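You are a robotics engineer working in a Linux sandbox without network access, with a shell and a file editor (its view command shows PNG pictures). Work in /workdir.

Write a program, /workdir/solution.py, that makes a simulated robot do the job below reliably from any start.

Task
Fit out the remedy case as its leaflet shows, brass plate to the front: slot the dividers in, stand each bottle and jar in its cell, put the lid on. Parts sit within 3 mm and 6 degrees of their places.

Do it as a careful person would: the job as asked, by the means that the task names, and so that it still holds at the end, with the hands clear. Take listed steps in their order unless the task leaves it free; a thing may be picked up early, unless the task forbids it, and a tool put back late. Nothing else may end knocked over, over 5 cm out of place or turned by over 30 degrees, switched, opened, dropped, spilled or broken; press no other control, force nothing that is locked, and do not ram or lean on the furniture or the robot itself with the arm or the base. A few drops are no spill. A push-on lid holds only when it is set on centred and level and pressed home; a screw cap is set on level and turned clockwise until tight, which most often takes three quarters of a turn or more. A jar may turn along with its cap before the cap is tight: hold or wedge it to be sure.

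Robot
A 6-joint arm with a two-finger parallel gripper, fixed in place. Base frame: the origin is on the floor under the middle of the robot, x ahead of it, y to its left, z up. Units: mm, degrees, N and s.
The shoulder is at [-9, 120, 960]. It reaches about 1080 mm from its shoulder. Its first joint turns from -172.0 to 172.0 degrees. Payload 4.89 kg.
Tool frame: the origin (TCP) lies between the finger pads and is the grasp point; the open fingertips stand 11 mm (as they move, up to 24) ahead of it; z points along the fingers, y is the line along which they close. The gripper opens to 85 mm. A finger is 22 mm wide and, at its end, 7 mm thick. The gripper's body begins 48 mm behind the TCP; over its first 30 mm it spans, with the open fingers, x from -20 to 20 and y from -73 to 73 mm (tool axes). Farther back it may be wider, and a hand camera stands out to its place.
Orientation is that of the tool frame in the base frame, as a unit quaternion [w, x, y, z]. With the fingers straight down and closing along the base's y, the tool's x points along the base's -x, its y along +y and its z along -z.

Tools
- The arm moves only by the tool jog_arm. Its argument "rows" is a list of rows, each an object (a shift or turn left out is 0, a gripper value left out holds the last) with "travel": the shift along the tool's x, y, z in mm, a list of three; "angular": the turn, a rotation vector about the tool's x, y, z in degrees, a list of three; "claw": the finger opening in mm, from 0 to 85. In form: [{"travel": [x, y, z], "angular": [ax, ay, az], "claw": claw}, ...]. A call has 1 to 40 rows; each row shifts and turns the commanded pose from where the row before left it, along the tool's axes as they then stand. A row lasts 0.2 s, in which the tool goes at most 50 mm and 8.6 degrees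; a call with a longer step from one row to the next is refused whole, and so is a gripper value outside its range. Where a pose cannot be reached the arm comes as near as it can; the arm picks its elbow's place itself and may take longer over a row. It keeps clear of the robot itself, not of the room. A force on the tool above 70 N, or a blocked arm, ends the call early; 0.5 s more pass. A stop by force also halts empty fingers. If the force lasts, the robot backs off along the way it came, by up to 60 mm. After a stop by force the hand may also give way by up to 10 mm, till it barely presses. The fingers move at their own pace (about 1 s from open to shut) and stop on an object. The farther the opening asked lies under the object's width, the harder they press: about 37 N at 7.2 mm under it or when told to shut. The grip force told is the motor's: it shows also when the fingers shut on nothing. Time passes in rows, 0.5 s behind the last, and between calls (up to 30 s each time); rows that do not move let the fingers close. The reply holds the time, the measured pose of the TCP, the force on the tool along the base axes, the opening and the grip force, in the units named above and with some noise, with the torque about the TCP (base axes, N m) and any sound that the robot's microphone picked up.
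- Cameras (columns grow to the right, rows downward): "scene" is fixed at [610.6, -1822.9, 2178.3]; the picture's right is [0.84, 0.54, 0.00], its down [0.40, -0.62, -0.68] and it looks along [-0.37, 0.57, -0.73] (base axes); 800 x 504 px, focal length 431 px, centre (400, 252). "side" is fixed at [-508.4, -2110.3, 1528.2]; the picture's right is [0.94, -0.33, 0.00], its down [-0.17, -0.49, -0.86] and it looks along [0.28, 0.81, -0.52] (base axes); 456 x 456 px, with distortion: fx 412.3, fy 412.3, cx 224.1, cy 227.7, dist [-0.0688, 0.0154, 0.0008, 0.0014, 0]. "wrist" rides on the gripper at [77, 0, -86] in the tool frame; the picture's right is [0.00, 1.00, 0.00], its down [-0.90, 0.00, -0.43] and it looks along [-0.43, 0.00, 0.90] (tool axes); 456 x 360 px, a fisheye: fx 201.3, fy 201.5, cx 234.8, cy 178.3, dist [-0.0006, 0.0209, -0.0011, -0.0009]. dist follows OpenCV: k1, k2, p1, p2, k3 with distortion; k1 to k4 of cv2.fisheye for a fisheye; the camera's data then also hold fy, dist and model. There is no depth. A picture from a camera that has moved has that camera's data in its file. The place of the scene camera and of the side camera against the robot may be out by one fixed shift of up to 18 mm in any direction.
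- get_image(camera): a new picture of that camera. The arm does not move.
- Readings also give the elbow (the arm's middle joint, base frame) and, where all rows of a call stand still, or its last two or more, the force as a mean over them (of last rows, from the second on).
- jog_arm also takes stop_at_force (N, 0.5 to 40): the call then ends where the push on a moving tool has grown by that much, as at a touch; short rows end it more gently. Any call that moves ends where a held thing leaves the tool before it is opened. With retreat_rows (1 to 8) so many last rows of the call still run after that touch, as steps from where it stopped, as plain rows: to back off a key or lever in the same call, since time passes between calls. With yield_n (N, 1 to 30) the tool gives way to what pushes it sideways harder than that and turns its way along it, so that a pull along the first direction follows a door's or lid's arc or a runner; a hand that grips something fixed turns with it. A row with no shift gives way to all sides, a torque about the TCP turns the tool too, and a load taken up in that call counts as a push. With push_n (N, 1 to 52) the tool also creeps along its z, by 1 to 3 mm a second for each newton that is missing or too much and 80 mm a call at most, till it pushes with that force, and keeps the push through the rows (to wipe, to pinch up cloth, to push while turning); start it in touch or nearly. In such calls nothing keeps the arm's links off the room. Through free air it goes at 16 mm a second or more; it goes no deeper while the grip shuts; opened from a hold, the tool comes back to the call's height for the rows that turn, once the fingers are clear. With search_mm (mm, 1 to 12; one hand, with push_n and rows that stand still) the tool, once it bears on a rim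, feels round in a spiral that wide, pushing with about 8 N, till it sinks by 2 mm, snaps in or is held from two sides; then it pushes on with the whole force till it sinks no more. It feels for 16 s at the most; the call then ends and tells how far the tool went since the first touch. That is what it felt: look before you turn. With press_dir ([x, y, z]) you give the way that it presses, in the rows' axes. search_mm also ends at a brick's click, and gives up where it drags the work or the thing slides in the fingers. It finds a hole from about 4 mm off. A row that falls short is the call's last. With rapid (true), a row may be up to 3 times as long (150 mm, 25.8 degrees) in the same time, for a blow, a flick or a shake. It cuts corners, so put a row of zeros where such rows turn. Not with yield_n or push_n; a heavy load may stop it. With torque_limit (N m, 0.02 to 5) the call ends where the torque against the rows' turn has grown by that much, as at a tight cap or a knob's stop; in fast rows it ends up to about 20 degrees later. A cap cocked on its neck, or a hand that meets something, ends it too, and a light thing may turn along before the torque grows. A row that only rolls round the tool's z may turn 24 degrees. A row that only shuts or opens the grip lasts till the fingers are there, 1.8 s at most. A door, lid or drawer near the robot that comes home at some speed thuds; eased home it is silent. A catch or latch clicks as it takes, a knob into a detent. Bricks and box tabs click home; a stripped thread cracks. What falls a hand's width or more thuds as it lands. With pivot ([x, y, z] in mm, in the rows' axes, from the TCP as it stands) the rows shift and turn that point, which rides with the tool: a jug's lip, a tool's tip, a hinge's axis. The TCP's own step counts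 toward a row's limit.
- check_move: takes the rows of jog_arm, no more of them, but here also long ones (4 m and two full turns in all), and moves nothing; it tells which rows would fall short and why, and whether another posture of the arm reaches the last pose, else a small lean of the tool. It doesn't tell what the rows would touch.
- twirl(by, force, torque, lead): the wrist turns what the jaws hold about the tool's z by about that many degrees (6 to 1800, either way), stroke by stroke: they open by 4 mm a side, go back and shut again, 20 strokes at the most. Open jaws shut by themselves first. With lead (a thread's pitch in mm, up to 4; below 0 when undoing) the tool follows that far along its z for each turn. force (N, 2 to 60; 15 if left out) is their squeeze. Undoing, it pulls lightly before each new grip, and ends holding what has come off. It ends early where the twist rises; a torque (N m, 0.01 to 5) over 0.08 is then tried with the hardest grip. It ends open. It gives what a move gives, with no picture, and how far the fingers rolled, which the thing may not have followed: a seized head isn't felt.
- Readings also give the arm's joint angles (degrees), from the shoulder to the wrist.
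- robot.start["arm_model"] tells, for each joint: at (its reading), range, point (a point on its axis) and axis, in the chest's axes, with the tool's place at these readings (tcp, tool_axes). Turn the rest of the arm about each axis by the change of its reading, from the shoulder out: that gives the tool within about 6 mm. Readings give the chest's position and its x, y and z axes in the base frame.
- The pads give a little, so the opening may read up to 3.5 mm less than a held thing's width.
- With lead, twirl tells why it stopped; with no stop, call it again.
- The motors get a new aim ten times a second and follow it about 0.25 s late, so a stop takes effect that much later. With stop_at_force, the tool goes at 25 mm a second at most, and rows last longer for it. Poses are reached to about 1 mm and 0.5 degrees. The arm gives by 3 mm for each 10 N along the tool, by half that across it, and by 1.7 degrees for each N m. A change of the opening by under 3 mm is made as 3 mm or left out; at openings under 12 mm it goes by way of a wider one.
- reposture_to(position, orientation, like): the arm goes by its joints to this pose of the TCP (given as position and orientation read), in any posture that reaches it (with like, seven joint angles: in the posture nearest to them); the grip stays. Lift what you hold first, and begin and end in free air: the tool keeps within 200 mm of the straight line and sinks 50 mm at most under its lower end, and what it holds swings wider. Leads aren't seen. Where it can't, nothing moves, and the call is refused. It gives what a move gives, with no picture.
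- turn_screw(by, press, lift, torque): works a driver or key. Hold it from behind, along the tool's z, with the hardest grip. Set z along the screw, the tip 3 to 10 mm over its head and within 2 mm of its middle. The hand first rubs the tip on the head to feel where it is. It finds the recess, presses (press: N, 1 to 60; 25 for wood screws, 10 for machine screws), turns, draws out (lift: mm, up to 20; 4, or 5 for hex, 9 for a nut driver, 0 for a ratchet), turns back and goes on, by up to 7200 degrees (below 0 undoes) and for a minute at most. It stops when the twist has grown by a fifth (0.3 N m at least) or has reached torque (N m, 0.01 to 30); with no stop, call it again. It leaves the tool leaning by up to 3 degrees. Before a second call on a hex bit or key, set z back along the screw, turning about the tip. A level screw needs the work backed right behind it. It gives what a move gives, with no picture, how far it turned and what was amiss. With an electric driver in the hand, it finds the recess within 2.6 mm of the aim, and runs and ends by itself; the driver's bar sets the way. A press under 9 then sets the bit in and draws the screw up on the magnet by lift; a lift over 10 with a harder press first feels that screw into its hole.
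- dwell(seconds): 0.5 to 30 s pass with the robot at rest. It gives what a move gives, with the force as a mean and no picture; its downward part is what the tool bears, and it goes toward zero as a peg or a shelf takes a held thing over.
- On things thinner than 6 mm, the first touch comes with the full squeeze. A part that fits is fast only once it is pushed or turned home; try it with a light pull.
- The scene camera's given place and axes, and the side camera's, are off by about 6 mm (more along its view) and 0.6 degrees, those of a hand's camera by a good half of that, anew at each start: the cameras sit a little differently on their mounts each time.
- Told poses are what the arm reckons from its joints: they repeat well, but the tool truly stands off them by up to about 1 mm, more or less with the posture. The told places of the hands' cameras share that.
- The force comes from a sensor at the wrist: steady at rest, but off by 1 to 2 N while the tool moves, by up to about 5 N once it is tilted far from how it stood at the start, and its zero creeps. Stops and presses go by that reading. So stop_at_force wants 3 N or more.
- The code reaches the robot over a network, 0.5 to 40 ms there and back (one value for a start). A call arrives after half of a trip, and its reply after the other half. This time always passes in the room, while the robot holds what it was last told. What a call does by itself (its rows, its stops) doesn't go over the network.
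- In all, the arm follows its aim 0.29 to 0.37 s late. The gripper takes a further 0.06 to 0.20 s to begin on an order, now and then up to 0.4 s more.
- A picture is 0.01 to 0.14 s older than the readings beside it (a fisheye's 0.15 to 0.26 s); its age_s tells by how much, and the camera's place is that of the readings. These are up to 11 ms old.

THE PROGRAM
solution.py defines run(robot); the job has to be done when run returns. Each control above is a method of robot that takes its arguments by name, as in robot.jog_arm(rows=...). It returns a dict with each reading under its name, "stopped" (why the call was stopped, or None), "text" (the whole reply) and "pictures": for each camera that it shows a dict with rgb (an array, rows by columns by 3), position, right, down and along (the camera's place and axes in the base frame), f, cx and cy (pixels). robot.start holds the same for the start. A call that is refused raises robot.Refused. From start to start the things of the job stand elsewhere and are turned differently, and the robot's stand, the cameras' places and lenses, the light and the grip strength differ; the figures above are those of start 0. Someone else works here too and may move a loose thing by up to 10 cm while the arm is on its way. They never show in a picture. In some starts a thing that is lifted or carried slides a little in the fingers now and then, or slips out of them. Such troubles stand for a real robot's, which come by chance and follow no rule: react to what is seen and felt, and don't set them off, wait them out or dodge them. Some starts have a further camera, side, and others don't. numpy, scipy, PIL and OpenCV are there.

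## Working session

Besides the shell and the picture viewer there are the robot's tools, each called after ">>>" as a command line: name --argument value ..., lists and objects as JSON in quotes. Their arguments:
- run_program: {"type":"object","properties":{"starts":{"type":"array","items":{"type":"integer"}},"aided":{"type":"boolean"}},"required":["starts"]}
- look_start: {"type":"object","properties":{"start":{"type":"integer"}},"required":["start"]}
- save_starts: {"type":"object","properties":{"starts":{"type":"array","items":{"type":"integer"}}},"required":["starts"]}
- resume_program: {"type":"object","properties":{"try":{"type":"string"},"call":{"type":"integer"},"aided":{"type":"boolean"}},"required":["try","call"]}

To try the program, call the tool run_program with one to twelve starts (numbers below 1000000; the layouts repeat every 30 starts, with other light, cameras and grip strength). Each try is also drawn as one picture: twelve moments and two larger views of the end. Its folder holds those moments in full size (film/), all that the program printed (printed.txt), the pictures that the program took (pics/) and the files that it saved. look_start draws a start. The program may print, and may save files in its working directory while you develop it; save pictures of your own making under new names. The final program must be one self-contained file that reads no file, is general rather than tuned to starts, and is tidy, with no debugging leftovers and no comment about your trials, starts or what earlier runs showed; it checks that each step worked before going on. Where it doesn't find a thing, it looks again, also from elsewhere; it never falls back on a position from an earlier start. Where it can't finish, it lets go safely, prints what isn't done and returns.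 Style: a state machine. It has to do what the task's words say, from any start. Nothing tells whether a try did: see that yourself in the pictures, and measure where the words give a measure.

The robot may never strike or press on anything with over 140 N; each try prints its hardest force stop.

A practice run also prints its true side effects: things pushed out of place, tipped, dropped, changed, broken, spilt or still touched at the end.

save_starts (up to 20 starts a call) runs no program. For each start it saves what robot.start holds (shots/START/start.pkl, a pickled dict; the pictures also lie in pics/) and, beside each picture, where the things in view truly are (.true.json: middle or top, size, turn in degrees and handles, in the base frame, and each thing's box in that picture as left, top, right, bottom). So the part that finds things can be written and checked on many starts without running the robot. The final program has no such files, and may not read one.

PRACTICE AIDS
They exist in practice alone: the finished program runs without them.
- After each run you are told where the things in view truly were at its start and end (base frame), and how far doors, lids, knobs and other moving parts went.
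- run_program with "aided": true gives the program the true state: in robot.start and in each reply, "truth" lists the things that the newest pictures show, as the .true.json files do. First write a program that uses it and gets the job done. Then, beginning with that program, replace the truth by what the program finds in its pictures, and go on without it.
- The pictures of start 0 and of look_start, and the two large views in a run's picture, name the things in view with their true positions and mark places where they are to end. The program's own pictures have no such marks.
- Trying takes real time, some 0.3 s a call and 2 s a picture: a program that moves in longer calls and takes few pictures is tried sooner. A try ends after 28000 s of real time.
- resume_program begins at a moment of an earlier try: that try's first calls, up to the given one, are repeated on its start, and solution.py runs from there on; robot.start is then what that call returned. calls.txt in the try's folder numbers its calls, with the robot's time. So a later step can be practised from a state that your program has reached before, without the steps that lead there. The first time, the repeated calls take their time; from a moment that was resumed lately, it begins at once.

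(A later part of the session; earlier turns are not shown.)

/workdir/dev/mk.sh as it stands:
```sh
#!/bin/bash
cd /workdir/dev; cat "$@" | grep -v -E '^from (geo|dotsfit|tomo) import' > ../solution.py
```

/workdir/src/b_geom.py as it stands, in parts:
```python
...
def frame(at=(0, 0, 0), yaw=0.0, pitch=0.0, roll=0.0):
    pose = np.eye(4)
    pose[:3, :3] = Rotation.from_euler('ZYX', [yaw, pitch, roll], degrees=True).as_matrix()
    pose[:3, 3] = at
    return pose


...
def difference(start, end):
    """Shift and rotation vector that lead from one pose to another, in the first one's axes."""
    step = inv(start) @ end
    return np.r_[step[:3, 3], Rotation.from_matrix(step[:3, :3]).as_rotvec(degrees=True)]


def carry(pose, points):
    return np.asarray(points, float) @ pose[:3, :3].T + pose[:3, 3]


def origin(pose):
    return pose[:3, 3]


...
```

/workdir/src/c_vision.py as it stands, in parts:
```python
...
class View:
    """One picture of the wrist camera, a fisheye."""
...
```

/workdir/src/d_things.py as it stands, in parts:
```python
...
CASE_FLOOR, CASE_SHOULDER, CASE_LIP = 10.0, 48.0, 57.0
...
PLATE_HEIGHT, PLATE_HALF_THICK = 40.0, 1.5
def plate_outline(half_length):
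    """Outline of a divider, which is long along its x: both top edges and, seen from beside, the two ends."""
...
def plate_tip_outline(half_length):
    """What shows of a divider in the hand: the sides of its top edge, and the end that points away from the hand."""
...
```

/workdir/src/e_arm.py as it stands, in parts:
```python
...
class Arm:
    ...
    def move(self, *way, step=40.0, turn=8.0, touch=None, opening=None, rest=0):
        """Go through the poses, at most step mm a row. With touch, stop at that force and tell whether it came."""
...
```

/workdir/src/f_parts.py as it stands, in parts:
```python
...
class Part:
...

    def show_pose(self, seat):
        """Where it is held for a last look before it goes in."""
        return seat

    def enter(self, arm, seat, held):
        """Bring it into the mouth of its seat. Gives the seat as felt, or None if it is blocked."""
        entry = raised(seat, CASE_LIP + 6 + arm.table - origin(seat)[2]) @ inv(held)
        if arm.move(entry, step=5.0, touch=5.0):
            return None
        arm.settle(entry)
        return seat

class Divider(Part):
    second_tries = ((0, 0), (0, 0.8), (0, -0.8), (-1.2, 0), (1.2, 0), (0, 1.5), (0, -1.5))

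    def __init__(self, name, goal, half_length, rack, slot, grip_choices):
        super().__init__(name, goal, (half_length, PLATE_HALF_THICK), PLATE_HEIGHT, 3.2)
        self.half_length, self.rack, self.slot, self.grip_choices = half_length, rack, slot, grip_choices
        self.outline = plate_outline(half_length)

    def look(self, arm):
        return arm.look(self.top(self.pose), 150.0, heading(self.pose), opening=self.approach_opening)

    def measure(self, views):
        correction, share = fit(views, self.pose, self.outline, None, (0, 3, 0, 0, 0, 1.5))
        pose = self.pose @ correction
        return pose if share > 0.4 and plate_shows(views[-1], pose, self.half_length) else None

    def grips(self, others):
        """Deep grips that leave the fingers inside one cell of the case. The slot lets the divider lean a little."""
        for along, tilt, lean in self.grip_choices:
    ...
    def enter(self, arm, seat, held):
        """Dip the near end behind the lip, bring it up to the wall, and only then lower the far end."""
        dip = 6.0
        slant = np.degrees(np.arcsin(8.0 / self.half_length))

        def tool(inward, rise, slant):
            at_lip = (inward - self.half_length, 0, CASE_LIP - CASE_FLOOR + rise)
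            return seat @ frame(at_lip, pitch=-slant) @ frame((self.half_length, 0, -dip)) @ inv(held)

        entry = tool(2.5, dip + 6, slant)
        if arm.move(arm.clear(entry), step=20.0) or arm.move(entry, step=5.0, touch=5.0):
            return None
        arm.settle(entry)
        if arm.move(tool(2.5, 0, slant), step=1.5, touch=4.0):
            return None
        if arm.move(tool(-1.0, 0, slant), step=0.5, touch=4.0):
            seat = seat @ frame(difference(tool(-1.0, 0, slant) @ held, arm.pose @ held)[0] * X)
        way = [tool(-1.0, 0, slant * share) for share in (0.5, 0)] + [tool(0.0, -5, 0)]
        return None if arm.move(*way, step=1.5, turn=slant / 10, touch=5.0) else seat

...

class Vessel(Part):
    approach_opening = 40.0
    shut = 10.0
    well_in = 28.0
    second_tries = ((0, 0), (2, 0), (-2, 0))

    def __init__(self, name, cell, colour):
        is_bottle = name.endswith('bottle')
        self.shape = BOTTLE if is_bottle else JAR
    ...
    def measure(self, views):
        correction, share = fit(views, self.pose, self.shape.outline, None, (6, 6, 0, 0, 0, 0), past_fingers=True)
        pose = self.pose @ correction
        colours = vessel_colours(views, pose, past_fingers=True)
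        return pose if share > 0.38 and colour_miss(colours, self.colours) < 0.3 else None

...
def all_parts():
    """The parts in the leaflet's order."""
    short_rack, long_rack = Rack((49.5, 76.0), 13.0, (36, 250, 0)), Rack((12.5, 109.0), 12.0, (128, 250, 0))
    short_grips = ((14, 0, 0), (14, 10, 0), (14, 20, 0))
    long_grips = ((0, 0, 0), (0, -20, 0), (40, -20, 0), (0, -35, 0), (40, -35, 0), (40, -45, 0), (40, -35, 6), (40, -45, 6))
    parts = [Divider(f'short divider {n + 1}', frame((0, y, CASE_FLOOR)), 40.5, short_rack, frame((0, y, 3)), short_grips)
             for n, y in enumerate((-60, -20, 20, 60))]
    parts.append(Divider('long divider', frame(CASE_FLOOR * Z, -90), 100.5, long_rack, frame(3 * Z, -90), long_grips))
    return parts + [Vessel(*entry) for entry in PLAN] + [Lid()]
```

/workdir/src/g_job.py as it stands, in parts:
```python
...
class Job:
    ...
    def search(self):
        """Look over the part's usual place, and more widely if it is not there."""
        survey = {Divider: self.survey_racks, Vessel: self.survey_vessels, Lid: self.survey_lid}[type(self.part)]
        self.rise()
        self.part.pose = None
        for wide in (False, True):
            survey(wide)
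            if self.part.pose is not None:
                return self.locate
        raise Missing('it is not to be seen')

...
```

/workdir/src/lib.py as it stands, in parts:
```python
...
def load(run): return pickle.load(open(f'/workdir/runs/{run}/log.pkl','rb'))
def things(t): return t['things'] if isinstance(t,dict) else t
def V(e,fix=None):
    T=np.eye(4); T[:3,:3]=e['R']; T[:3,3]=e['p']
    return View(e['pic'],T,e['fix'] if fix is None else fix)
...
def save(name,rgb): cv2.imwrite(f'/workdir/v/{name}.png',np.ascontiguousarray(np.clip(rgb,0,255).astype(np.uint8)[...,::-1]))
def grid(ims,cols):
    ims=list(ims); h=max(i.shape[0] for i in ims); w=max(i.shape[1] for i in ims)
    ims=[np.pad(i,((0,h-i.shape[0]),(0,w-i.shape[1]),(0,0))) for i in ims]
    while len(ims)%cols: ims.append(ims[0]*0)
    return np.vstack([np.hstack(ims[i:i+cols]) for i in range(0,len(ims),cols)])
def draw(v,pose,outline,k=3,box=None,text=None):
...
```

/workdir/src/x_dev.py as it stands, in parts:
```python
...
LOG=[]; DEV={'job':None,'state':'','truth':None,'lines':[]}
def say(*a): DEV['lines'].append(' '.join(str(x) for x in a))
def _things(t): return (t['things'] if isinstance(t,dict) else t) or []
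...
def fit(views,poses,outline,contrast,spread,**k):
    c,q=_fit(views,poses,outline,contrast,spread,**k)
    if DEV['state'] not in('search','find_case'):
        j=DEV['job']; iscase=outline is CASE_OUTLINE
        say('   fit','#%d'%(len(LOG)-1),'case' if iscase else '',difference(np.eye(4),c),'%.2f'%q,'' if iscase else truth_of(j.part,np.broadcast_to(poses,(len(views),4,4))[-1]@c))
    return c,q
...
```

```bash
cd /workdir; cat src/x_dev.py src/summ.py src/lib.py src/mk.sh; ls runs/016_start34 runs/016_start34/* | head -40; nproc; free -g
```

```text
# ---- dev harness
import pickle, time
np.set_printoptions(precision=1, suppress=True, linewidth=200)
LOG=[]; DEV={'job':None,'state':'','truth':None,'lines':[]}
def say(*a): DEV['lines'].append(' '.join(str(x) for x in a))
def _things(t): return (t['things'] if isinstance(t,dict) else t) or []
def _picture(self):
    d=self.robot.get_image(camera='wrist'); j=DEV['job']; DEV['truth']=d.get('truth')
    LOG.append(dict(tag=DEV['state']+' '+j.part.name,p=self.pose[:3,3],R=self.pose[:3,:3],pic=d['pictures']['wrist'],opening=self.opening,truth=d.get('truth'),fix=self.correction,case=j.case,held=j.held,part=j.part.pose))
    return View(d['pictures']['wrist'],self.pose,self.correction)
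Arm.picture=_picture
_note=Arm.note
def _n(self,reply): _note(self,reply); DEV['reply']=reply
Arm.note=_n
_move=Arm.move
def _m(self,*way,**k):
    try: r=_move(self,*way,**k)
    except Trouble as e:
        j=DEV['job']; say('  !',type(e).__name__,'t',DEV['reply']['clock'],'in',DEV['state'],'from pick',(self.pose[:3,3]-(j.part.pose@j.grip)[:3,3]) if j.part.pose is not None and hasattr(j,'grip') else ''); raise
    if k.get('touch') and not r and DEV['state'] in('insert','regrip','press') and (norm(DEV['reply']['ft_force'])>4 or norm(self.pose[:3,3]-way[-1][:3,3])>2): say('   NOTOUCH',k.get('touch'),self.pose[:3,3]-way[-1][:3,3],np.array(DEV['reply']['ft_force']))
    if r: say('   touch',k.get('touch'),'short of aim',(self.pose[:3,3]-way[-1][:3,3]),'F',np.array(DEV['reply']['ft_force']))
    return r
Arm.move=_m
def truth_of(part,pose):
    if DEV['truth'] is None or pose is None: return ''
    key=part.name.split()[0]; c=carry(pose,part.height/2*Z)
    ts=[t for t in _things(DEV['truth']) if key in t['name']]
    if not ts: return 'unseen'
    t=min(ts,key=lambda t:norm(np.array(t['centre'])-c))
    return f"true {(np.array(t['centre'])-c)@pose[:3,:3]} tilt {t['tilt']}"
_fit=fit
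def fit(views,poses,outline,contrast,spread,**k):
    c,q=_fit(views,poses,outline,contrast,spread,**k)
    if DEV['state'] not in('search','find_case'):
        j=DEV['job']; iscase=outline is CASE_OUTLINE
        say('   fit','#%d'%(len(LOG)-1),'case' if iscase else '',difference(np.eye(4),c),'%.2f'%q,'' if iscase else truth_of(j.part,np.broadcast_to(poses,(len(views),4,4))[-1]@c))
    return c,q
_cm=colour_miss
def colour_miss(a,b):
    r=_cm(a,b)
    if DEV['state']!='search': DEV['lines'][-1]+=' col %.2f'%r
    return r
_rf=Rim.find
def _rim(self,views,guess):
    q,p=_rf(self,views,guess); say('   rim %.2f'%q,difference(DEV['job'].case,p)[[0,1,5]]); return q,p
Rim.find=_rim
SNAP=[]
def _plain(o): return {k:v for k,v in vars(o).items() if v is None or isinstance(v,(int,float,np.ndarray,bool,np.bool_,np.floating))}
def snap(j,name):
    SNAP.append(dict(state=name,clock=DEV['reply']['clock'],job=_plain(j),arm=_plain(j.arm),n=j.parts.index(j.part),parts=[_plain(p) for p in j.parts],racks=[j.parts[0].rack.pose,j.parts[4].rack.pose],rim=None if j.rim is None else j.rim.pattern))
def restore(j,s):
    vars(j).update(s['job']); a=dict(s['arm']); a.pop('pose'); a.pop('opening'); vars(j.arm).update(a); j.part=j.parts[s['n']]
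    if norm(difference(j.arm.aim,j.arm.pose))>2: j.arm.aim=j.arm.pose
    for p,d in zip(j.parts,s['parts']): vars(p).update({k:v for k,v in d.items() if k in('pose','home','done','setbacks')})
    j.parts[0].rack.pose,j.parts[4].rack.pose=s['racks']
    j.rim=Rim.__new__(Rim); j.rim.flatten=lambda *a: s['rim']; Rim.__init__(j.rim,None,None); del j.rim.flatten
RESUME=None
def _wrap(name):
    f=getattr(Job,name)
    def g(self):
        DEV['job']=self; DEV['state']=name; say(name,self.part.name,'t',DEV['reply']['clock']); snap(self,name)
        r=f(self)
        if name=='find_case': say('  case',self.case[:3,3],heading(self.case),self.arm.correction)
        if name=='search': say('  ',' '.join(p.name[:5]+truth_of(p,p.pose)[4:].split('tilt')[0].replace('  ',' ') for p in self.parts if p.pose is not None and not p.done and type(p) is type(self.part)))
        if name=='locate': say('   grip',self.grip[:3,3],'tilt %.0f'%np.degrees(np.arccos(-self.grip[2,2])))
        if name=='verify' and self.part.name in('linden jar','lid') and DEV['truth']: say('  FINAL',' | '.join(p.name[:5]+truth_of(p,self.case@p.goal)[4:].replace('  ',' ') for p in self.parts if p.done))
        if name=='insert': say('   gap %.1f'%self.seat_gap)
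        return r
    setattr(Job,name,g)
for _s in [n for n in 'find_case start_over search locate pick insert draw_out regrip release verify put_back give_up press take_out retreat look_for_fallen gather lay_down stand_up stand_on_end turn_over slot_in'.split()]:
    if hasattr(Job,_s): _wrap(_s)
def run(robot):
    try:
        j=Job(robot); DEV['job']=j
        if RESUME: RESUME(j)
        j.run()
    finally:
        pickle.dump(LOG,open('log.pkl','wb')); pickle.dump(SNAP,open('snap.pkl','wb')); open('dev.txt','w').write('\n'.join(DEV['lines'])+'\n')
import sys,glob,re
import numpy as np
def nums(s): return np.array([float(x) for x in s.split()])
for f in sorted(glob.glob(f'/workdir/runs/{sys.argv[1]}_start*/dev.txt'),key=lambda f:int(f.split('start')[1].split('/')[0])):
    L=open(f).read().split('\n'); print('==',f.split('/')[3],'end t',[l for l in L if ' t ' in l and l[0]!=' '][-1].split(' t ')[-1])
    st=''
    for i,l in enumerate(L):
        if l and l[0]!=' ':
            st=l
            if l.split()[0] not in ('find_case','search','locate','pick','insert','release','verify','inspect','retreat'): print(' ',i+1,l,'<-',' '.join(L[i-2].split()[:9]) if l.startswith('draw_out') else '')
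        elif 'NOTOUCH' in l: print(' ',i+1,st,l)
        elif l.startswith('   rim') and L[i-1].startswith('   rim') and max(float(l.split()[1]),float(L[i-1].split()[1]))<0.65: print(' ',i+1,st,L[i-1],l)
        elif l.startswith('  !'): print(' ',i+1,st,l)
        elif 'fit #' in l:
            m=re.search(r'true \[(.*?)\] tilt (\d+)',l); q=float(re.search(r'\] (-?\d\.\d\d)',l).group(1))
            c=nums(re.search(r'\[(.*?)\]',l).group(1))
            bad=q<0.38 or (m and (30>abs(nums(m.group(1))[:2]).max()>2.7 or int(m.group(2))>2)) or ('case' in l and (abs(c).max()>3))
            if st.startswith('insert') and (abs(c[:3]).max()>4 or abs(c[3:]).max()>3.5): bad=True
            if bad: print(' ',i+1,st.split(' t ')[0],re.sub(' +',' ',l))
        elif 'FINAL' in l:
            bad=[p for p in l.split('|') if 'true' not in p and '[' in p and (30>abs(nums(re.search(r'\[(.*?)\]',p).group(1))).max()>2.6 or int(p.split('tilt')[1])>2)]
            if bad: print('  FINAL',bad)
import pickle,glob,time,os
for f in sorted(glob.glob('/workdir/src/[a-g]_*.py')): exec(compile(open(f).read(),f,'exec'))
np.set_printoptions(precision=2,suppress=True,linewidth=200)
STARTS=(0,1,3,5,6,7,8,9,10,11,13)
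def load(run): return pickle.load(open(f'/workdir/runs/{run}/log.pkl','rb'))
def things(t): return t['things'] if isinstance(t,dict) else t
def V(e,fix=None):
    T=np.eye(4); T[:3,:3]=e['R']; T[:3,3]=e['p']
    return View(e['pic'],T,e['fix'] if fix is None else fix)
def casepose(e): return frame(e['note'][0],e['note'][1])
def save(name,rgb): cv2.imwrite(f'/workdir/v/{name}.png',np.ascontiguousarray(np.clip(rgb,0,255).astype(np.uint8)[...,::-1]))
def grid(ims,cols):
    ims=list(ims); h=max(i.shape[0] for i in ims); w=max(i.shape[1] for i in ims)
    ims=[np.pad(i,((0,h-i.shape[0]),(0,w-i.shape[1]),(0,0))) for i in ims]
    while len(ims)%cols: ims.append(ims[0]*0)
    return np.vstack([np.hstack(ims[i:i+cols]) for i in range(0,len(ims),cols)])
def draw(v,pose,outline,k=3,box=None,text=None):
    e=outline(carry(inv(pose),origin(v.pose))) if callable(outline) else outline
    uv=v.project(carry(pose,e.points))
    im=cv2.resize(v.rgb-16,None,fx=k,fy=k,interpolation=cv2.INTER_CUBIC)
    for p in uv: cv2.circle(im,tuple(np.rint((p+.5)*k-.5).astype(int).tolist()),1,(0,255,255),-1)
    if box:
        c=(uv.min(0)+uv.max(0))/2; x0,y0=np.maximum(0,(c-np.array(box)/2)*k).astype(int); im=im[y0:y0+int(box[1]*k),x0:x0+int(box[0]*k)].copy()
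    im=np.clip(im,0,255).astype(np.uint8)
    if text: cv2.putText(im,text,(3,14),0,0.45,(255,255,0),1)
    return im
#!/bin/bash
cd /workdir/src; cat [a-g]_*.py "$@" > ../solution.py; python -c "import ast;ast.parse(open('/workdir/solution.py').read())"
runs/016_start34/calls.txt
runs/016_start34/dev.txt
runs/016_start34/film.png
runs/016_start34/log.pkl
runs/016_start34/printed.txt
runs/016_start34/snap.pkl
runs/016_start34/solution.py

runs/016_start34:
calls.txt
dev.txt
film.png
log.pkl
printed.txt
snap.pkl
solution.py
2
               total        used        free      shared  buff/cache   available
Mem:               3           0           3           0           0           3
Swap:              0           0           0
```

```bash
cd /workdir; cat runs/016_start34/printed.txt; grep -n "long" runs/016_start34/dev.txt | head -5; sed -n '/^search long/,$p' runs/016_start34/dev.txt | head -90; du -sh runs; ls -la runs/016_start34 runs/014_start7
```

```text
long divider: the part slipped out of the fingers
long divider: it did not go in
long divider: it did not go in
long divider: it did not go in
long divider: the part slipped out of the fingers
long divider: it is not where it was
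long divider: it is not where it was
long divider: it is not where it was
long divider: it is not where it was
long divider: it is not where it was
long divider: it is not where it was
long divider: it is not where it was
Not done: long divider, hawthorn bottle, valerian bottle, arnica bottle, thyme bottle, yarrow bottle, violet jar, marigold jar, sage jar, rose jar, linden jar, lid
69:search long divider t 228.6
70:   long  [ 0.6 -2.2 -1.6] 
71:locate long divider t 236.6
76:pick long divider t 244.3
78:start_over long divider t 253.4
search long divider t 228.6
   long  [ 0.6 -2.2 -1.6] 
locate long divider t 236.6
   fit #35  [ 0. -1.  0.  0.  0.  0.] 0.76 true [ 0.6 -1.2 -1.6] tilt 0
   fit #36  [0.  0.1 0.  0.  0.  0. ] 0.87 true [ 0.6 -1.4 -1.6] tilt 0
   fit #36  [ 0.  -0.2  0.   0.   0.  -0.1] 0.77 true [ 0.6 -1.1 -1.6] tilt 0
   grip [48.7  0.  48.3] tilt 45
pick long divider t 244.3
  ! Dropped t 253.4 in pick from pick [-0.5 -0.9 29.7]
start_over long divider t 253.4
locate long divider t 256.1
   fit #37  [0.  0.1 0.  0.  0.  0.2] 0.73 true [ 0.4 -0.3 -1.6] tilt 0
   fit #38  [0.  0.2 0.  0.  0.  0. ] 0.83 true [ 0.4 -0.5 -1.6] tilt 0
   fit #38  [ 0.  -0.1  0.   0.   0.  -0. ] 0.76 true [ 0.4 -0.3 -1.6] tilt 0
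   grip [48.7  0.  48.3] tilt 45
pick long divider t 264.2
insert long divider t 271.4
   fit #39  [-2.9  0.2  0.   0.   0.   0. ] 0.73 true [ 3.1 -0.4 -1.4] tilt 0
   NOTOUCH 5.0 [ 0.2 -1.1  1.2] [-0.1  4.1  3.6]
   touch 5.0 short of aim [ 0.2 -1.1 47.8] F [-0.5  2.2  2. ]
   gap 35.9
draw_out long divider t 289.4
   fit #41 case [ 0.1  0.4  0.   0.   0.  -0.2] 0.74 
   rim 0.88 [ 0.1  0.4 -0. ]
   rim 0.88 [ 0.1  0.4 -0. ]
regrip long divider t 298.1
   touch 4.0 short of aim [ 0.2 -0.4  9. ] F [-0.2  2.3  1.8]
insert long divider t 313.6
   fit #42  [-2.9 -0.   0.   0.   0.   0. ] 0.75 true [ 5.  -0.3  1.1] tilt 0
   touch 5.0 short of aim [0.1 1.5 7.9] F [-0.1  2.2  0.7]
   gap 35.9
draw_out long divider t 328.9
   fit #44 case [ 0.  -0.2  0.   0.   0.  -0.1] 0.66 
   rim 0.88 [-0.  -0.1 -0.2]
   rim 0.88 [-0.  -0.1 -0.2]
insert long divider t 337.8
   fit #45  [-4.5 -0.   0.   0.   0.   0. ] 0.76 true [ 5.8 -0.3  0.9] tilt 1
   NOTOUCH 5.0 [ 0.  -0.5  1.3] [-0.8  4.1  3.7]
   touch 5.0 short of aim [-0.3 -0.3 44.9] F [-0.5  1.7  2.1]
   gap 33.3
draw_out long divider t 359.6
   fit #47 case [ 0.2 -0.1  0.   0.   0.   0.1] 0.72 
   rim 0.85 [ 0.1 -0.1  0.1]
   rim 0.85 [ 0.1 -0.1  0.1]
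regrip long divider t 368.3
   touch 4.0 short of aim [-0.3  0.1  7.9] F [0.  1.6 2.1]
  ! Dropped t 383.3 in regrip from pick [-6.9  1.7 74.7]
start_over long divider t 383.3
locate long divider t 385.2
   fit #48  [ 0.  -2.8  0.   0.   0.   0.3] 0.78 true [ 2.  -4.4  9.4] tilt 0
search long divider t 387.7
   long  [ 1.8 -7.3 9.4] 
locate long divider t 393.8
   fit #52  [ 0.  -2.6  0.   0.   0.   0.1] 0.73 true [ 1.8 -4.7  9.4] tilt 0
search long divider t 395.8
   long  [ 1.7 -7.4 9.4] 
locate long divider t 401.9
   fit #56  [ 0.  -2.9  0.   0.   0.   0.1] 0.77 true [ 1.7 -4.5  9.4] tilt 0
search long divider t 403.8
   long  [ 1.9 -7.4 9.4] 
locate long divider t 409.9
   fit #60  [ 0.  -2.6  0.   0.   0.  -0.1] 0.84 true [ 1.9 -4.8  9.4] tilt 0
search long divider t 411.9
   long  [ 1.9 -7.6 9.4] 
locate long divider t 417.9
   fit #64  [ 0.  -2.8  0.   0.   0.  -0.1] 0.77 true [ 1.9 -4.9  9.4] tilt 0
search long divider t 420.9
   long  [ 1.8 -7.6 9.4] 
locate long divider t 428.0
   fit #68  [ 0.  -2.2  0.   0.   0.   0. ] 0.74 true [ 1.8 -5.4  9.4] tilt 0
search long divider t 429.9
   long  [ 1.9 -7.7 9.4] 
locate long divider t 437.9
   fit #72  [ 0.  -3.1  0.   0.   0.  -0. ] 0.84 true [ 1.9 -4.6  9.4] tilt 0
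give_up long divider t 440.9
209M	runs
runs/014_start7:
total 27848
drwxr-xr-x  2 agent agent     4096 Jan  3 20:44 .
drwxr-xr-x 52 agent agent     4096 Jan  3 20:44 ..
-rw-r--r--  1 agent agent     5250 Jan  1  1970 calls.txt
-rw-r--r--  1 agent agent     4619 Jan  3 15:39 dev.txt
-rw-r--r--  1 agent agent  1660802 Jan  1  1970 film.png
-rw-r--r--  1 agent agent 26767095 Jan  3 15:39 log.pkl
-rw-r--r--  1 agent agent      612 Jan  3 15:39 printed.txt
-rw-r--r--  1 agent agent    55585 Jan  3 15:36 solution.py

runs/016_start34:
total 37572
drwxr-xr-x  2 agent agent     4096 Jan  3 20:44 .
drwxr-xr-x 52 agent agent     4096 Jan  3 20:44 ..
-rw-r--r--  1 agent agent    10632 Jan  1  1970 calls.txt
-rw-r--r--  1 agent agent     6447 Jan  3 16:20 dev.txt
-rw-r--r--  1 agent agent  1635694 Jan  1  1970 film.png
-rw-r--r--  1 agent agent 36185670 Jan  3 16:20 log.pkl
-rw-r--r--  1 agent agent      616 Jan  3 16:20 printed.txt
-rw-r--r--  1 agent agent   545470 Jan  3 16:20 snap.pkl
-rw-r--r--  1 agent agent    63200 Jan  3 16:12 solution.py
```

View /workdir/runs/016_start34/film.png

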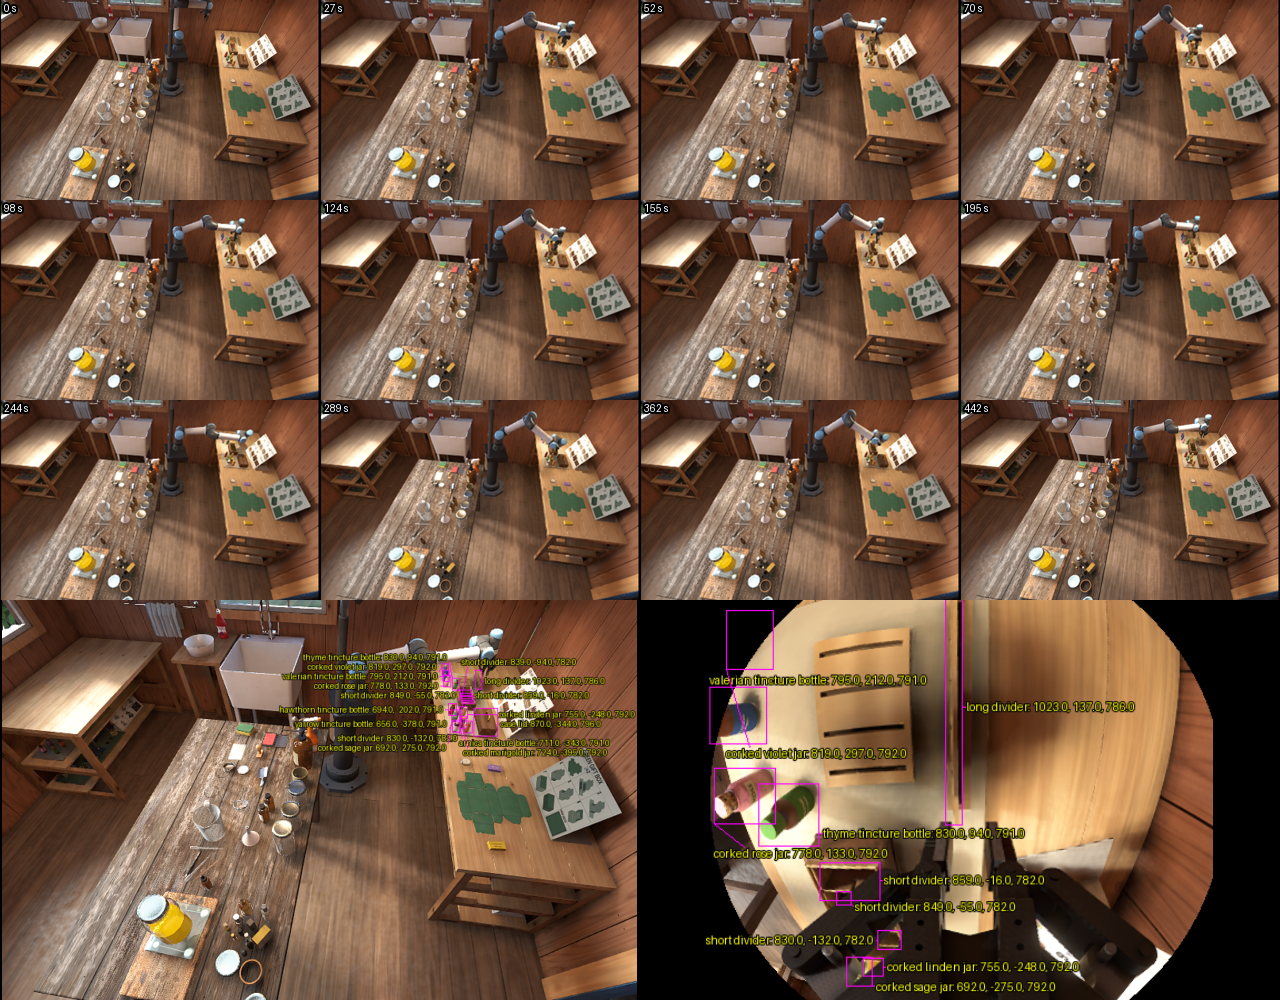

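```bash
cd /workdir; ls -la runs/*/log.pkl | awk '{print $5,$9}'; cd src; cat > t_a.py <<'E'
exec(open('lib.py').read())
L=load('016_start34')
ims=[]
for i in (39,42,45):
    e=L[i]; v=V(e); pose=v.tool@e['held']
    print(e['tag'],carry(inv(pose),origin(v.pose)))
    ims.append(draw(v,pose,plate_tip_outline(100.5),k=2))
save('a',grid([im[:,200:750] for im in ims],3))
E
python t_a.py
```

```text
6443069 runs/004_start2/log.pkl
14373339 runs/005_start2/log.pkl
32218874 runs/007_start2/log.pkl
1982523 runs/008_start2/log.pkl
6938241 runs/009_start2/log.pkl
3469523 runs/010_start4/log.pkl
26767095 runs/014_start7/log.pkl
36185670 runs/016_start34/log.pkl
insert long divider [ 55.59  -0.97 168.65]
insert long divider [ 55.47  -1.16 168.22]
insert long divider [ 55.52  -1.13 168.33]
```

View /workdir/v/a.png

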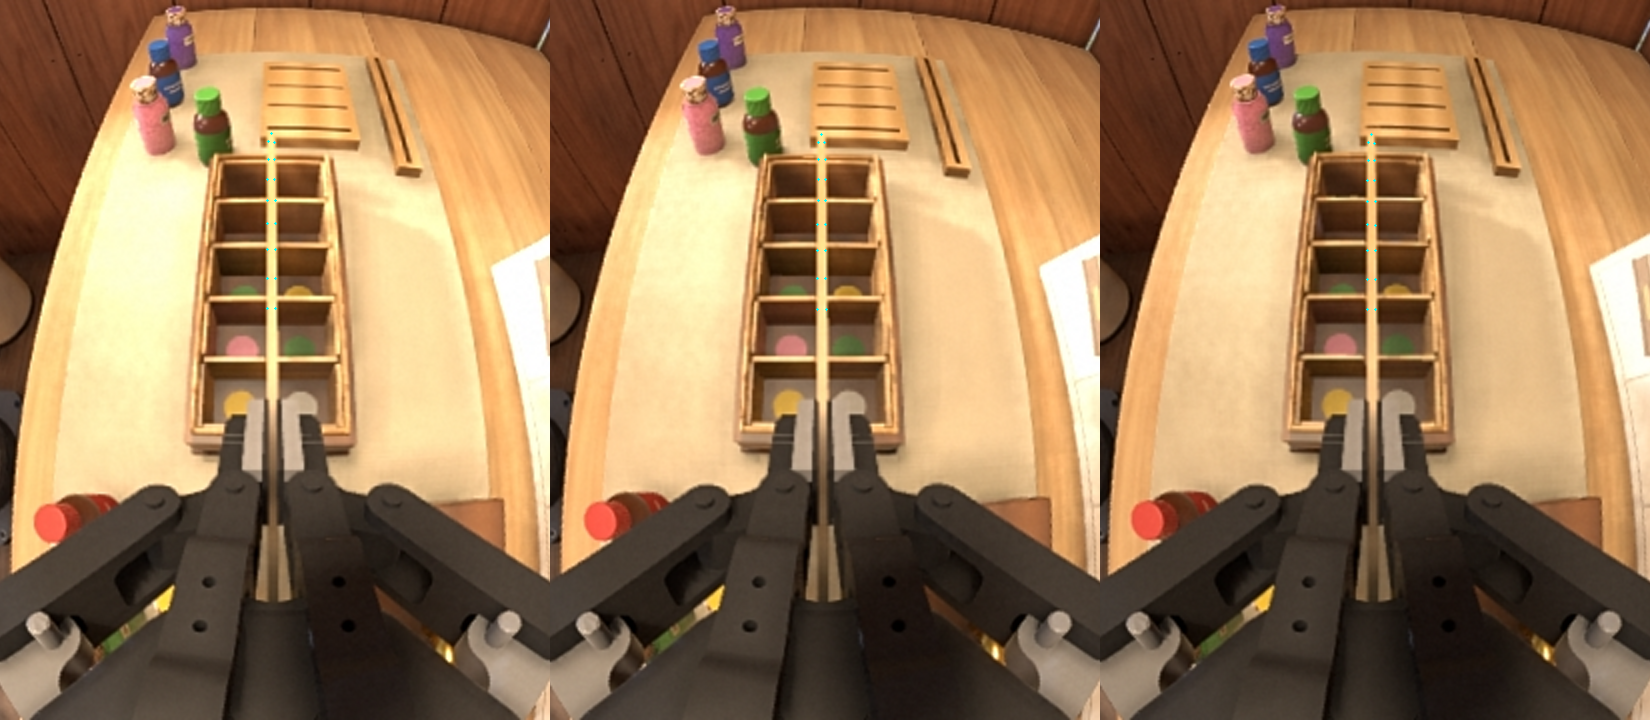

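```bash
cd /workdir; for f in runs/01[2-6]*/dev.txt; do grep -B3 -H "! Dropped" $f | grep -E "pick |insert |regrip |Dropped" | tail -n 6 | sed 's/runs\///; s/\/dev.txt//' | cut -c1-130; done; grep -c "slipped" runs/0*/printed.txt | grep -v ":0"; sed -n 76,84p runs/014_start7/calls.txt; grep -n -A6 "locate rose" runs/016_start48/dev.txt | head -20
```

```text
014_start12-pick long divider t 229.1
014_start12:  ! Dropped t 238.3 in pick from pick [-0.4 -0.3 29.7]
014_start12-pick long divider t 247.2
014_start12:  ! Dropped t 256.6 in pick from pick [-0.7 -0.1 30.1]
014_start2-pick arnica bottle t 385.9
014_start2:  ! Dropped t 393.6 in pick from pick [-0.2  0.3 30.2]
014_start5-pick lid t 861.6
014_start5:  ! Dropped t 870.2 in pick from pick [ 0.1  0.1 29.9]
014_start6-pick long divider t 269.2
014_start6:  ! Dropped t 277.6 in pick from pick [-0.   0.8 83.6]
014_start7-pick short divider 2 t 81.4
014_start7-insert short divider 2 t 90.5
014_start7:  ! Dropped t 93.5 in insert from pick [  15.4 -249.9  101.4]
016_start34-pick long divider t 244.3
016_start34:  ! Dropped t 253.4 in pick from pick [-0.5 -0.9 29.7]
016_start34-regrip long divider t 368.3
016_start34:  ! Dropped t 383.3 in regrip from pick [-6.9  1.7 74.7]
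016_start41-pick short divider 4 t 184.3
016_start41:  ! Dropped t 195.2 in pick from pick [-8.1 -7.9 85.5]
016_start48-pick short divider 3 t 139.1
016_start48:  ! Dropped t 146.0 in pick from pick [-0.1 -0.2 29.7]
runs/014_start12/printed.txt:2
runs/014_start2/printed.txt:1
runs/014_start5/printed.txt:1
runs/014_start6/printed.txt:1
runs/014_start7/printed.txt:1
runs/016_start34/printed.txt:2
runs/016_start41/printed.txt:1
runs/016_start48/printed.txt:1
76 86.0 s jog_arm
77 87.4 s jog_arm
78 88.9 s jog_arm
79 90.5 s jog_arm
80 90.5 s check_move
81 93.5 s jog_arm
82 94.8 s jog_arm
83 95.6 s jog_arm
84 95.6 s check_move
249:locate rose jar t 716.1
250-   fit #100  [-0.1  1.9  0.   0.   0.   0. ] 0.51 true [-0.7 -0.4 -0.6] tilt 0 col 0.03
251-   fit #101  [-0.3  0.1  0.   0.   0.   0. ] 0.38 true [-0.4 -0.4 -0.6] tilt 0
252-search rose jar t 726.2
253-   rose  [-1.2 -0. -0.6]  linde [-0.1 -0.8 -0.6] 
254:locate rose jar t 841.8
255-   fit #138  [-0.6  0.3  0.   0.   0.   0. ] 0.39 true [-0.6 -0.3 -0.6] tilt 0 col 0.04
256-   fit #139  [0.3 0.2 0.  0.  0.  0. ] 0.47 true [-0.9 -0.5 -0.6] tilt 0 col 0.04
257-   fit #139  [-0.1 -0.1  0.   0.   0.   0. ] 0.43 true [-0.8 -0.3 -0.6] tilt 0 col 0.04
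258-   grip [ 0.  0. 88.] tilt 0
259-pick rose jar t 850.7
260-insert rose jar t 860.0
```

```bash
cd /workdir/src; python - <<'E'
import re
s=open('f_parts.py').read()
s=s.replace('''        return seat

    def enter(self, arm, seat, held):
        """Bring it into''','''        return seat

    def measure_held(self, view, pose):
        """How far it is off its expected pose in the fingers."""
        return np.eye(4)

    def enter(self, arm, seat, held):
        """Bring it into''')
s=s.replace('''class Divider(Part):
    second_tries = ((0, 0), (0, 0.8), (0, -0.8), (-1.2, 0), (1.2, 0), (0, 1.5), (0, -1.5))

    def __init__(self, name, goal, half_length, rack, slot, grip_choices):
        super().__init__(name, goal, (half_length, PLATE_HALF_THICK), PLATE_HEIGHT, 3.2)
        self.half_length, self.rack, self.slot, self.grip_choices = half_length, rack, slot, grip_choices
        self.outline = plate_outline(half_length)
''','''class Divider(Part):
    second_tries = ((0, 0), (0, 0.8), (0, -0.8), (-1.2, 0), (1.2, 0), (0, 1.5), (0, -1.5))
    half_length: float
    doubt: float                 # how far it may be off along its length as it goes in
    grip_choices: tuple          # place along it, tilt of the hand and lean in the slot

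    def __init__(self, name, goal, rack, slot):
        super().__init__(name, goal, (self.half_length, PLATE_HALF_THICK), PLATE_HEIGHT, 3.2)
        self.rack, self.slot = rack, slot
        self.outline = plate_outline(self.half_length)
''')
s=s.replace('''    def show_pose(self, seat):
        return seat @ frame((self.half_length - 20, 0, 0)) if self.half_length > 50 else seat @ frame((15, 0, 0))

    def measure_held(self, view, pose):
        correction, share = fit([view], pose, plate_tip_outline(self.half_length), None, (4, 1.5, 0, 0, 0, 0))
        return frame(origin(correction) * X) if share > 0.4 else np.eye(4)

''','')
s=s.replace("entry = tool(2.5, dip + 6, slant)","entry = tool(self.doubt + 1.5, dip + 6, slant)")
s=s.replace('''        if arm.move(tool(2.5, 0, slant), step=1.5, touch=4.0):
            return None
        if arm.move(tool(-1.0, 0, slant), step=0.5, touch=4.0):
            seat = seat @ frame(difference(tool(-1.0, 0, slant) @ held, arm.pose @ held)[0] * X)
''','''        if arm.move(tool(self.doubt + 1.5, 0, slant), step=1.5, touch=4.0):
            return None
        arm.move(tool(-self.doubt, 0, slant), step=0.5, touch=4.0)
        seat = seat @ frame(difference(tool(-1.0, 0, slant) @ held, arm.aim @ held)[0] * X)
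''')
s=s.replace('''class Vessel(Part):''','''class ShortDivider(Divider):
    half_length = 40.5
    doubt = 1.0
    grip_choices = ((14, 0, 0), (14, 10, 0), (14, 20, 0))

    def show_pose(self, seat):
        return seat @ frame(15 * X)

    def measure_held(self, view, pose):
        correction, share = fit([view], pose, plate_tip_outline(self.half_length), None, (4, 1.5, 0, 0, 0, 0))
        return frame(origin(correction) * X) if share > 0.4 else np.eye(4)


class LongDivider(Divider):
    half_length = 100.5
    doubt = 4.0
    grip_choices = ((0, 0, 0), (0, -20, 0), (40, -20, 0), (0, -35, 0), (40, -35, 0), (40, -45, 0), (40, -35, 6),
                    (40, -45, 6))


class Vessel(Part):''')
a=s.index("    short_grips = "); b=s.index("    return parts + [Vessel")
s=s[:a]+'''    parts = [ShortDivider(f'short divider {n + 1}', frame((0, y, CASE_FLOOR)), short_rack, frame((0, y, 3)))
             for n, y in enumerate((-60, -20, 20, 60))]
    parts.append(LongDivider('long divider', frame(CASE_FLOOR * Z, -90), long_rack, frame(3 * Z, -90)))
'''+s[b:]
s=s.replace("return pose if share > 0.38 and colour_miss","return pose if share > 0.3 and colour_miss")
open('f_parts.py','w').write(s)
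s=open('g_job.py').read()
s=s.replace('''        survey = {Divider: self.survey_racks, Vessel: self.survey_vessels, Lid: self.survey_lid}[type(self.part)]''','''        survey = {Vessel: self.survey_vessels, Lid: self.survey_lid}.get(type(self.part), self.survey_racks)''')
open('g_job.py','w').write(s)
s=open('x_dev.py').read()
s=s.replace('''    return View(d['pictures']['wrist'],self.pose,self.correction)
''','''    for t in _things(d.get('truth')):
        if 'short div' in t['name']: continue
        old=LAST.get(t['name']); LAST[t['name']]=np.array(t['centre'])
        if old is not None and norm(old-t['centre'])>9 and not (j.part.name.split()[0] in t['name'] and DEV['state'] not in('locate','search')): say('  ! MOVED',t['name'],old,LAST[t['name']]-old)
    return View(d['pictures']['wrist'],self.pose,self.correction)
''').replace("LOG=[];","LAST={}; LOG=[];")
open('x_dev.py','w').write(s)
E
./mk.sh x_dev.py; python - <<'E'
exec(open('/workdir/src/lib.py').read())
L=load('014_start7')
for i,e in enumerate(L):
    if 'insert' in e['tag'] or i in (20,21,22,23): print(i,e['tag'])
for t in things(L[-1]['truth']): print(t)
E
```

```text
12 insert short divider 1
20 search short divider 2
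21 search short divider 2
22 locate short divider 2
23 locate short divider 2
{'name': 'short divider', 'centre': [703.0, 460.0, 775.0], 'size': [3.0, 81.0, 40.0], 'yaw': -82.0, 'tilt': 0, 'foot_top_z': [755.0, 795.0]}
{'name': 'short divider', 'centre': [709.0, 421.0, 775.0], 'size': [3.0, 81.0, 40.0], 'yaw': -82.0, 'tilt': 0, 'foot_top_z': [755.0, 795.0]}
{'name': 'short divider', 'centre': [709.0, 187.0, 764.0], 'size': [3.0, 81.0, 40.0], 'yaw': -160.0, 'tilt': 90, 'foot_top_z': [762.0, 765.0]}
{'name': 'short divider', 'centre': [722.0, 89.0, 782.0], 'size': [3.0, 81.0, 40.0], 'yaw': -82.0, 'tilt': 0, 'foot_top_z': [762.0, 802.0]}
{'name': 'long divider', 'centre': [804.0, 415.0, 775.0], 'size': [201.0, 3.0, 40.0], 'yaw': -82.0, 'tilt': 0, 'foot_top_z': [755.0, 795.0]}
{'name': 'hawthorn tincture bottle', 'centre': [623.0, -26.0, 791.0], 'size': [33.0, 33.0, 78.0], 'yaw': -82.0, 'tilt': 0, 'foot_top_z': [752.0, 830.0]}
{'name': 'valerian tincture bottle', 'centre': [568.0, 380.0, 791.0], 'size': [33.0, 33.0, 78.0], 'yaw': -82.0, 'tilt': 0, 'foot_top_z': [752.0, 830.0]}
{'name': 'arnica tincture bottle', 'centre': [710.0, -135.0, 791.0], 'size': [33.0, 33.0, 78.0], 'yaw': -82.0, 'tilt': 0, 'foot_top_z': [752.0, 830.0]}
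{'name': 'thyme tincture bottle', 'centre': [636.0, 299.0, 791.0], 'size': [33.0, 33.0, 78.0], 'yaw': -82.0, 'tilt': 0, 'foot_top_z': [752.0, 830.0]}
{'name': 'yarrow tincture bottle', 'centre': [654.0, -204.0, 791.0], 'size': [33.0, 33.0, 78.0], 'yaw': -82.0, 'tilt': 0, 'foot_top_z': [752.0, 830.0]}
{'name': 'corked violet jar', 'centre': [555.0, 469.0, 792.0], 'size': [33.0, 33.0, 80.0], 'yaw': -82.0, 'tilt': 0, 'foot_top_z': [752.0, 832.0]}
{'name': 'corked marigold jar', 'centre': [707.0, -192.0, 792.0], 'size': [33.0, 33.0, 80.0], 'yaw': 58.0, 'tilt': 0, 'foot_top_z': [752.0, 832.0]}
{'name': 'corked sage jar', 'centre': [637.0, -85.0, 792.0], 'size': [33.0, 33.0, 80.0], 'yaw': -82.0, 'tilt': 0, 'foot_top_z': [752.0, 832.0]}
{'name': 'corked rose jar', 'centre': [573.0, 315.0, 792.0], 'size': [33.0, 33.0, 80.0], 'yaw': -82.0, 'tilt': 0, 'foot_top_z': [752.0, 832.0]}
{'name': 'corked linden jar', 'centre': [707.0, -63.0, 792.0], 'size': [33.0, 33.0, 80.0], 'yaw': -148.0, 'tilt': 0, 'foot_top_z': [752.0, 832.0]}
{'name': 'case lid', 'centre': [840.0, -91.0, 796.0], 'size': [218.0, 98.0, 87.0], 'yaw': -82.0, 'tilt': 0, 'foot_top_z': [752.0, 839.0], 'handles': [[840.0, -91.0, 831.0]]}
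```

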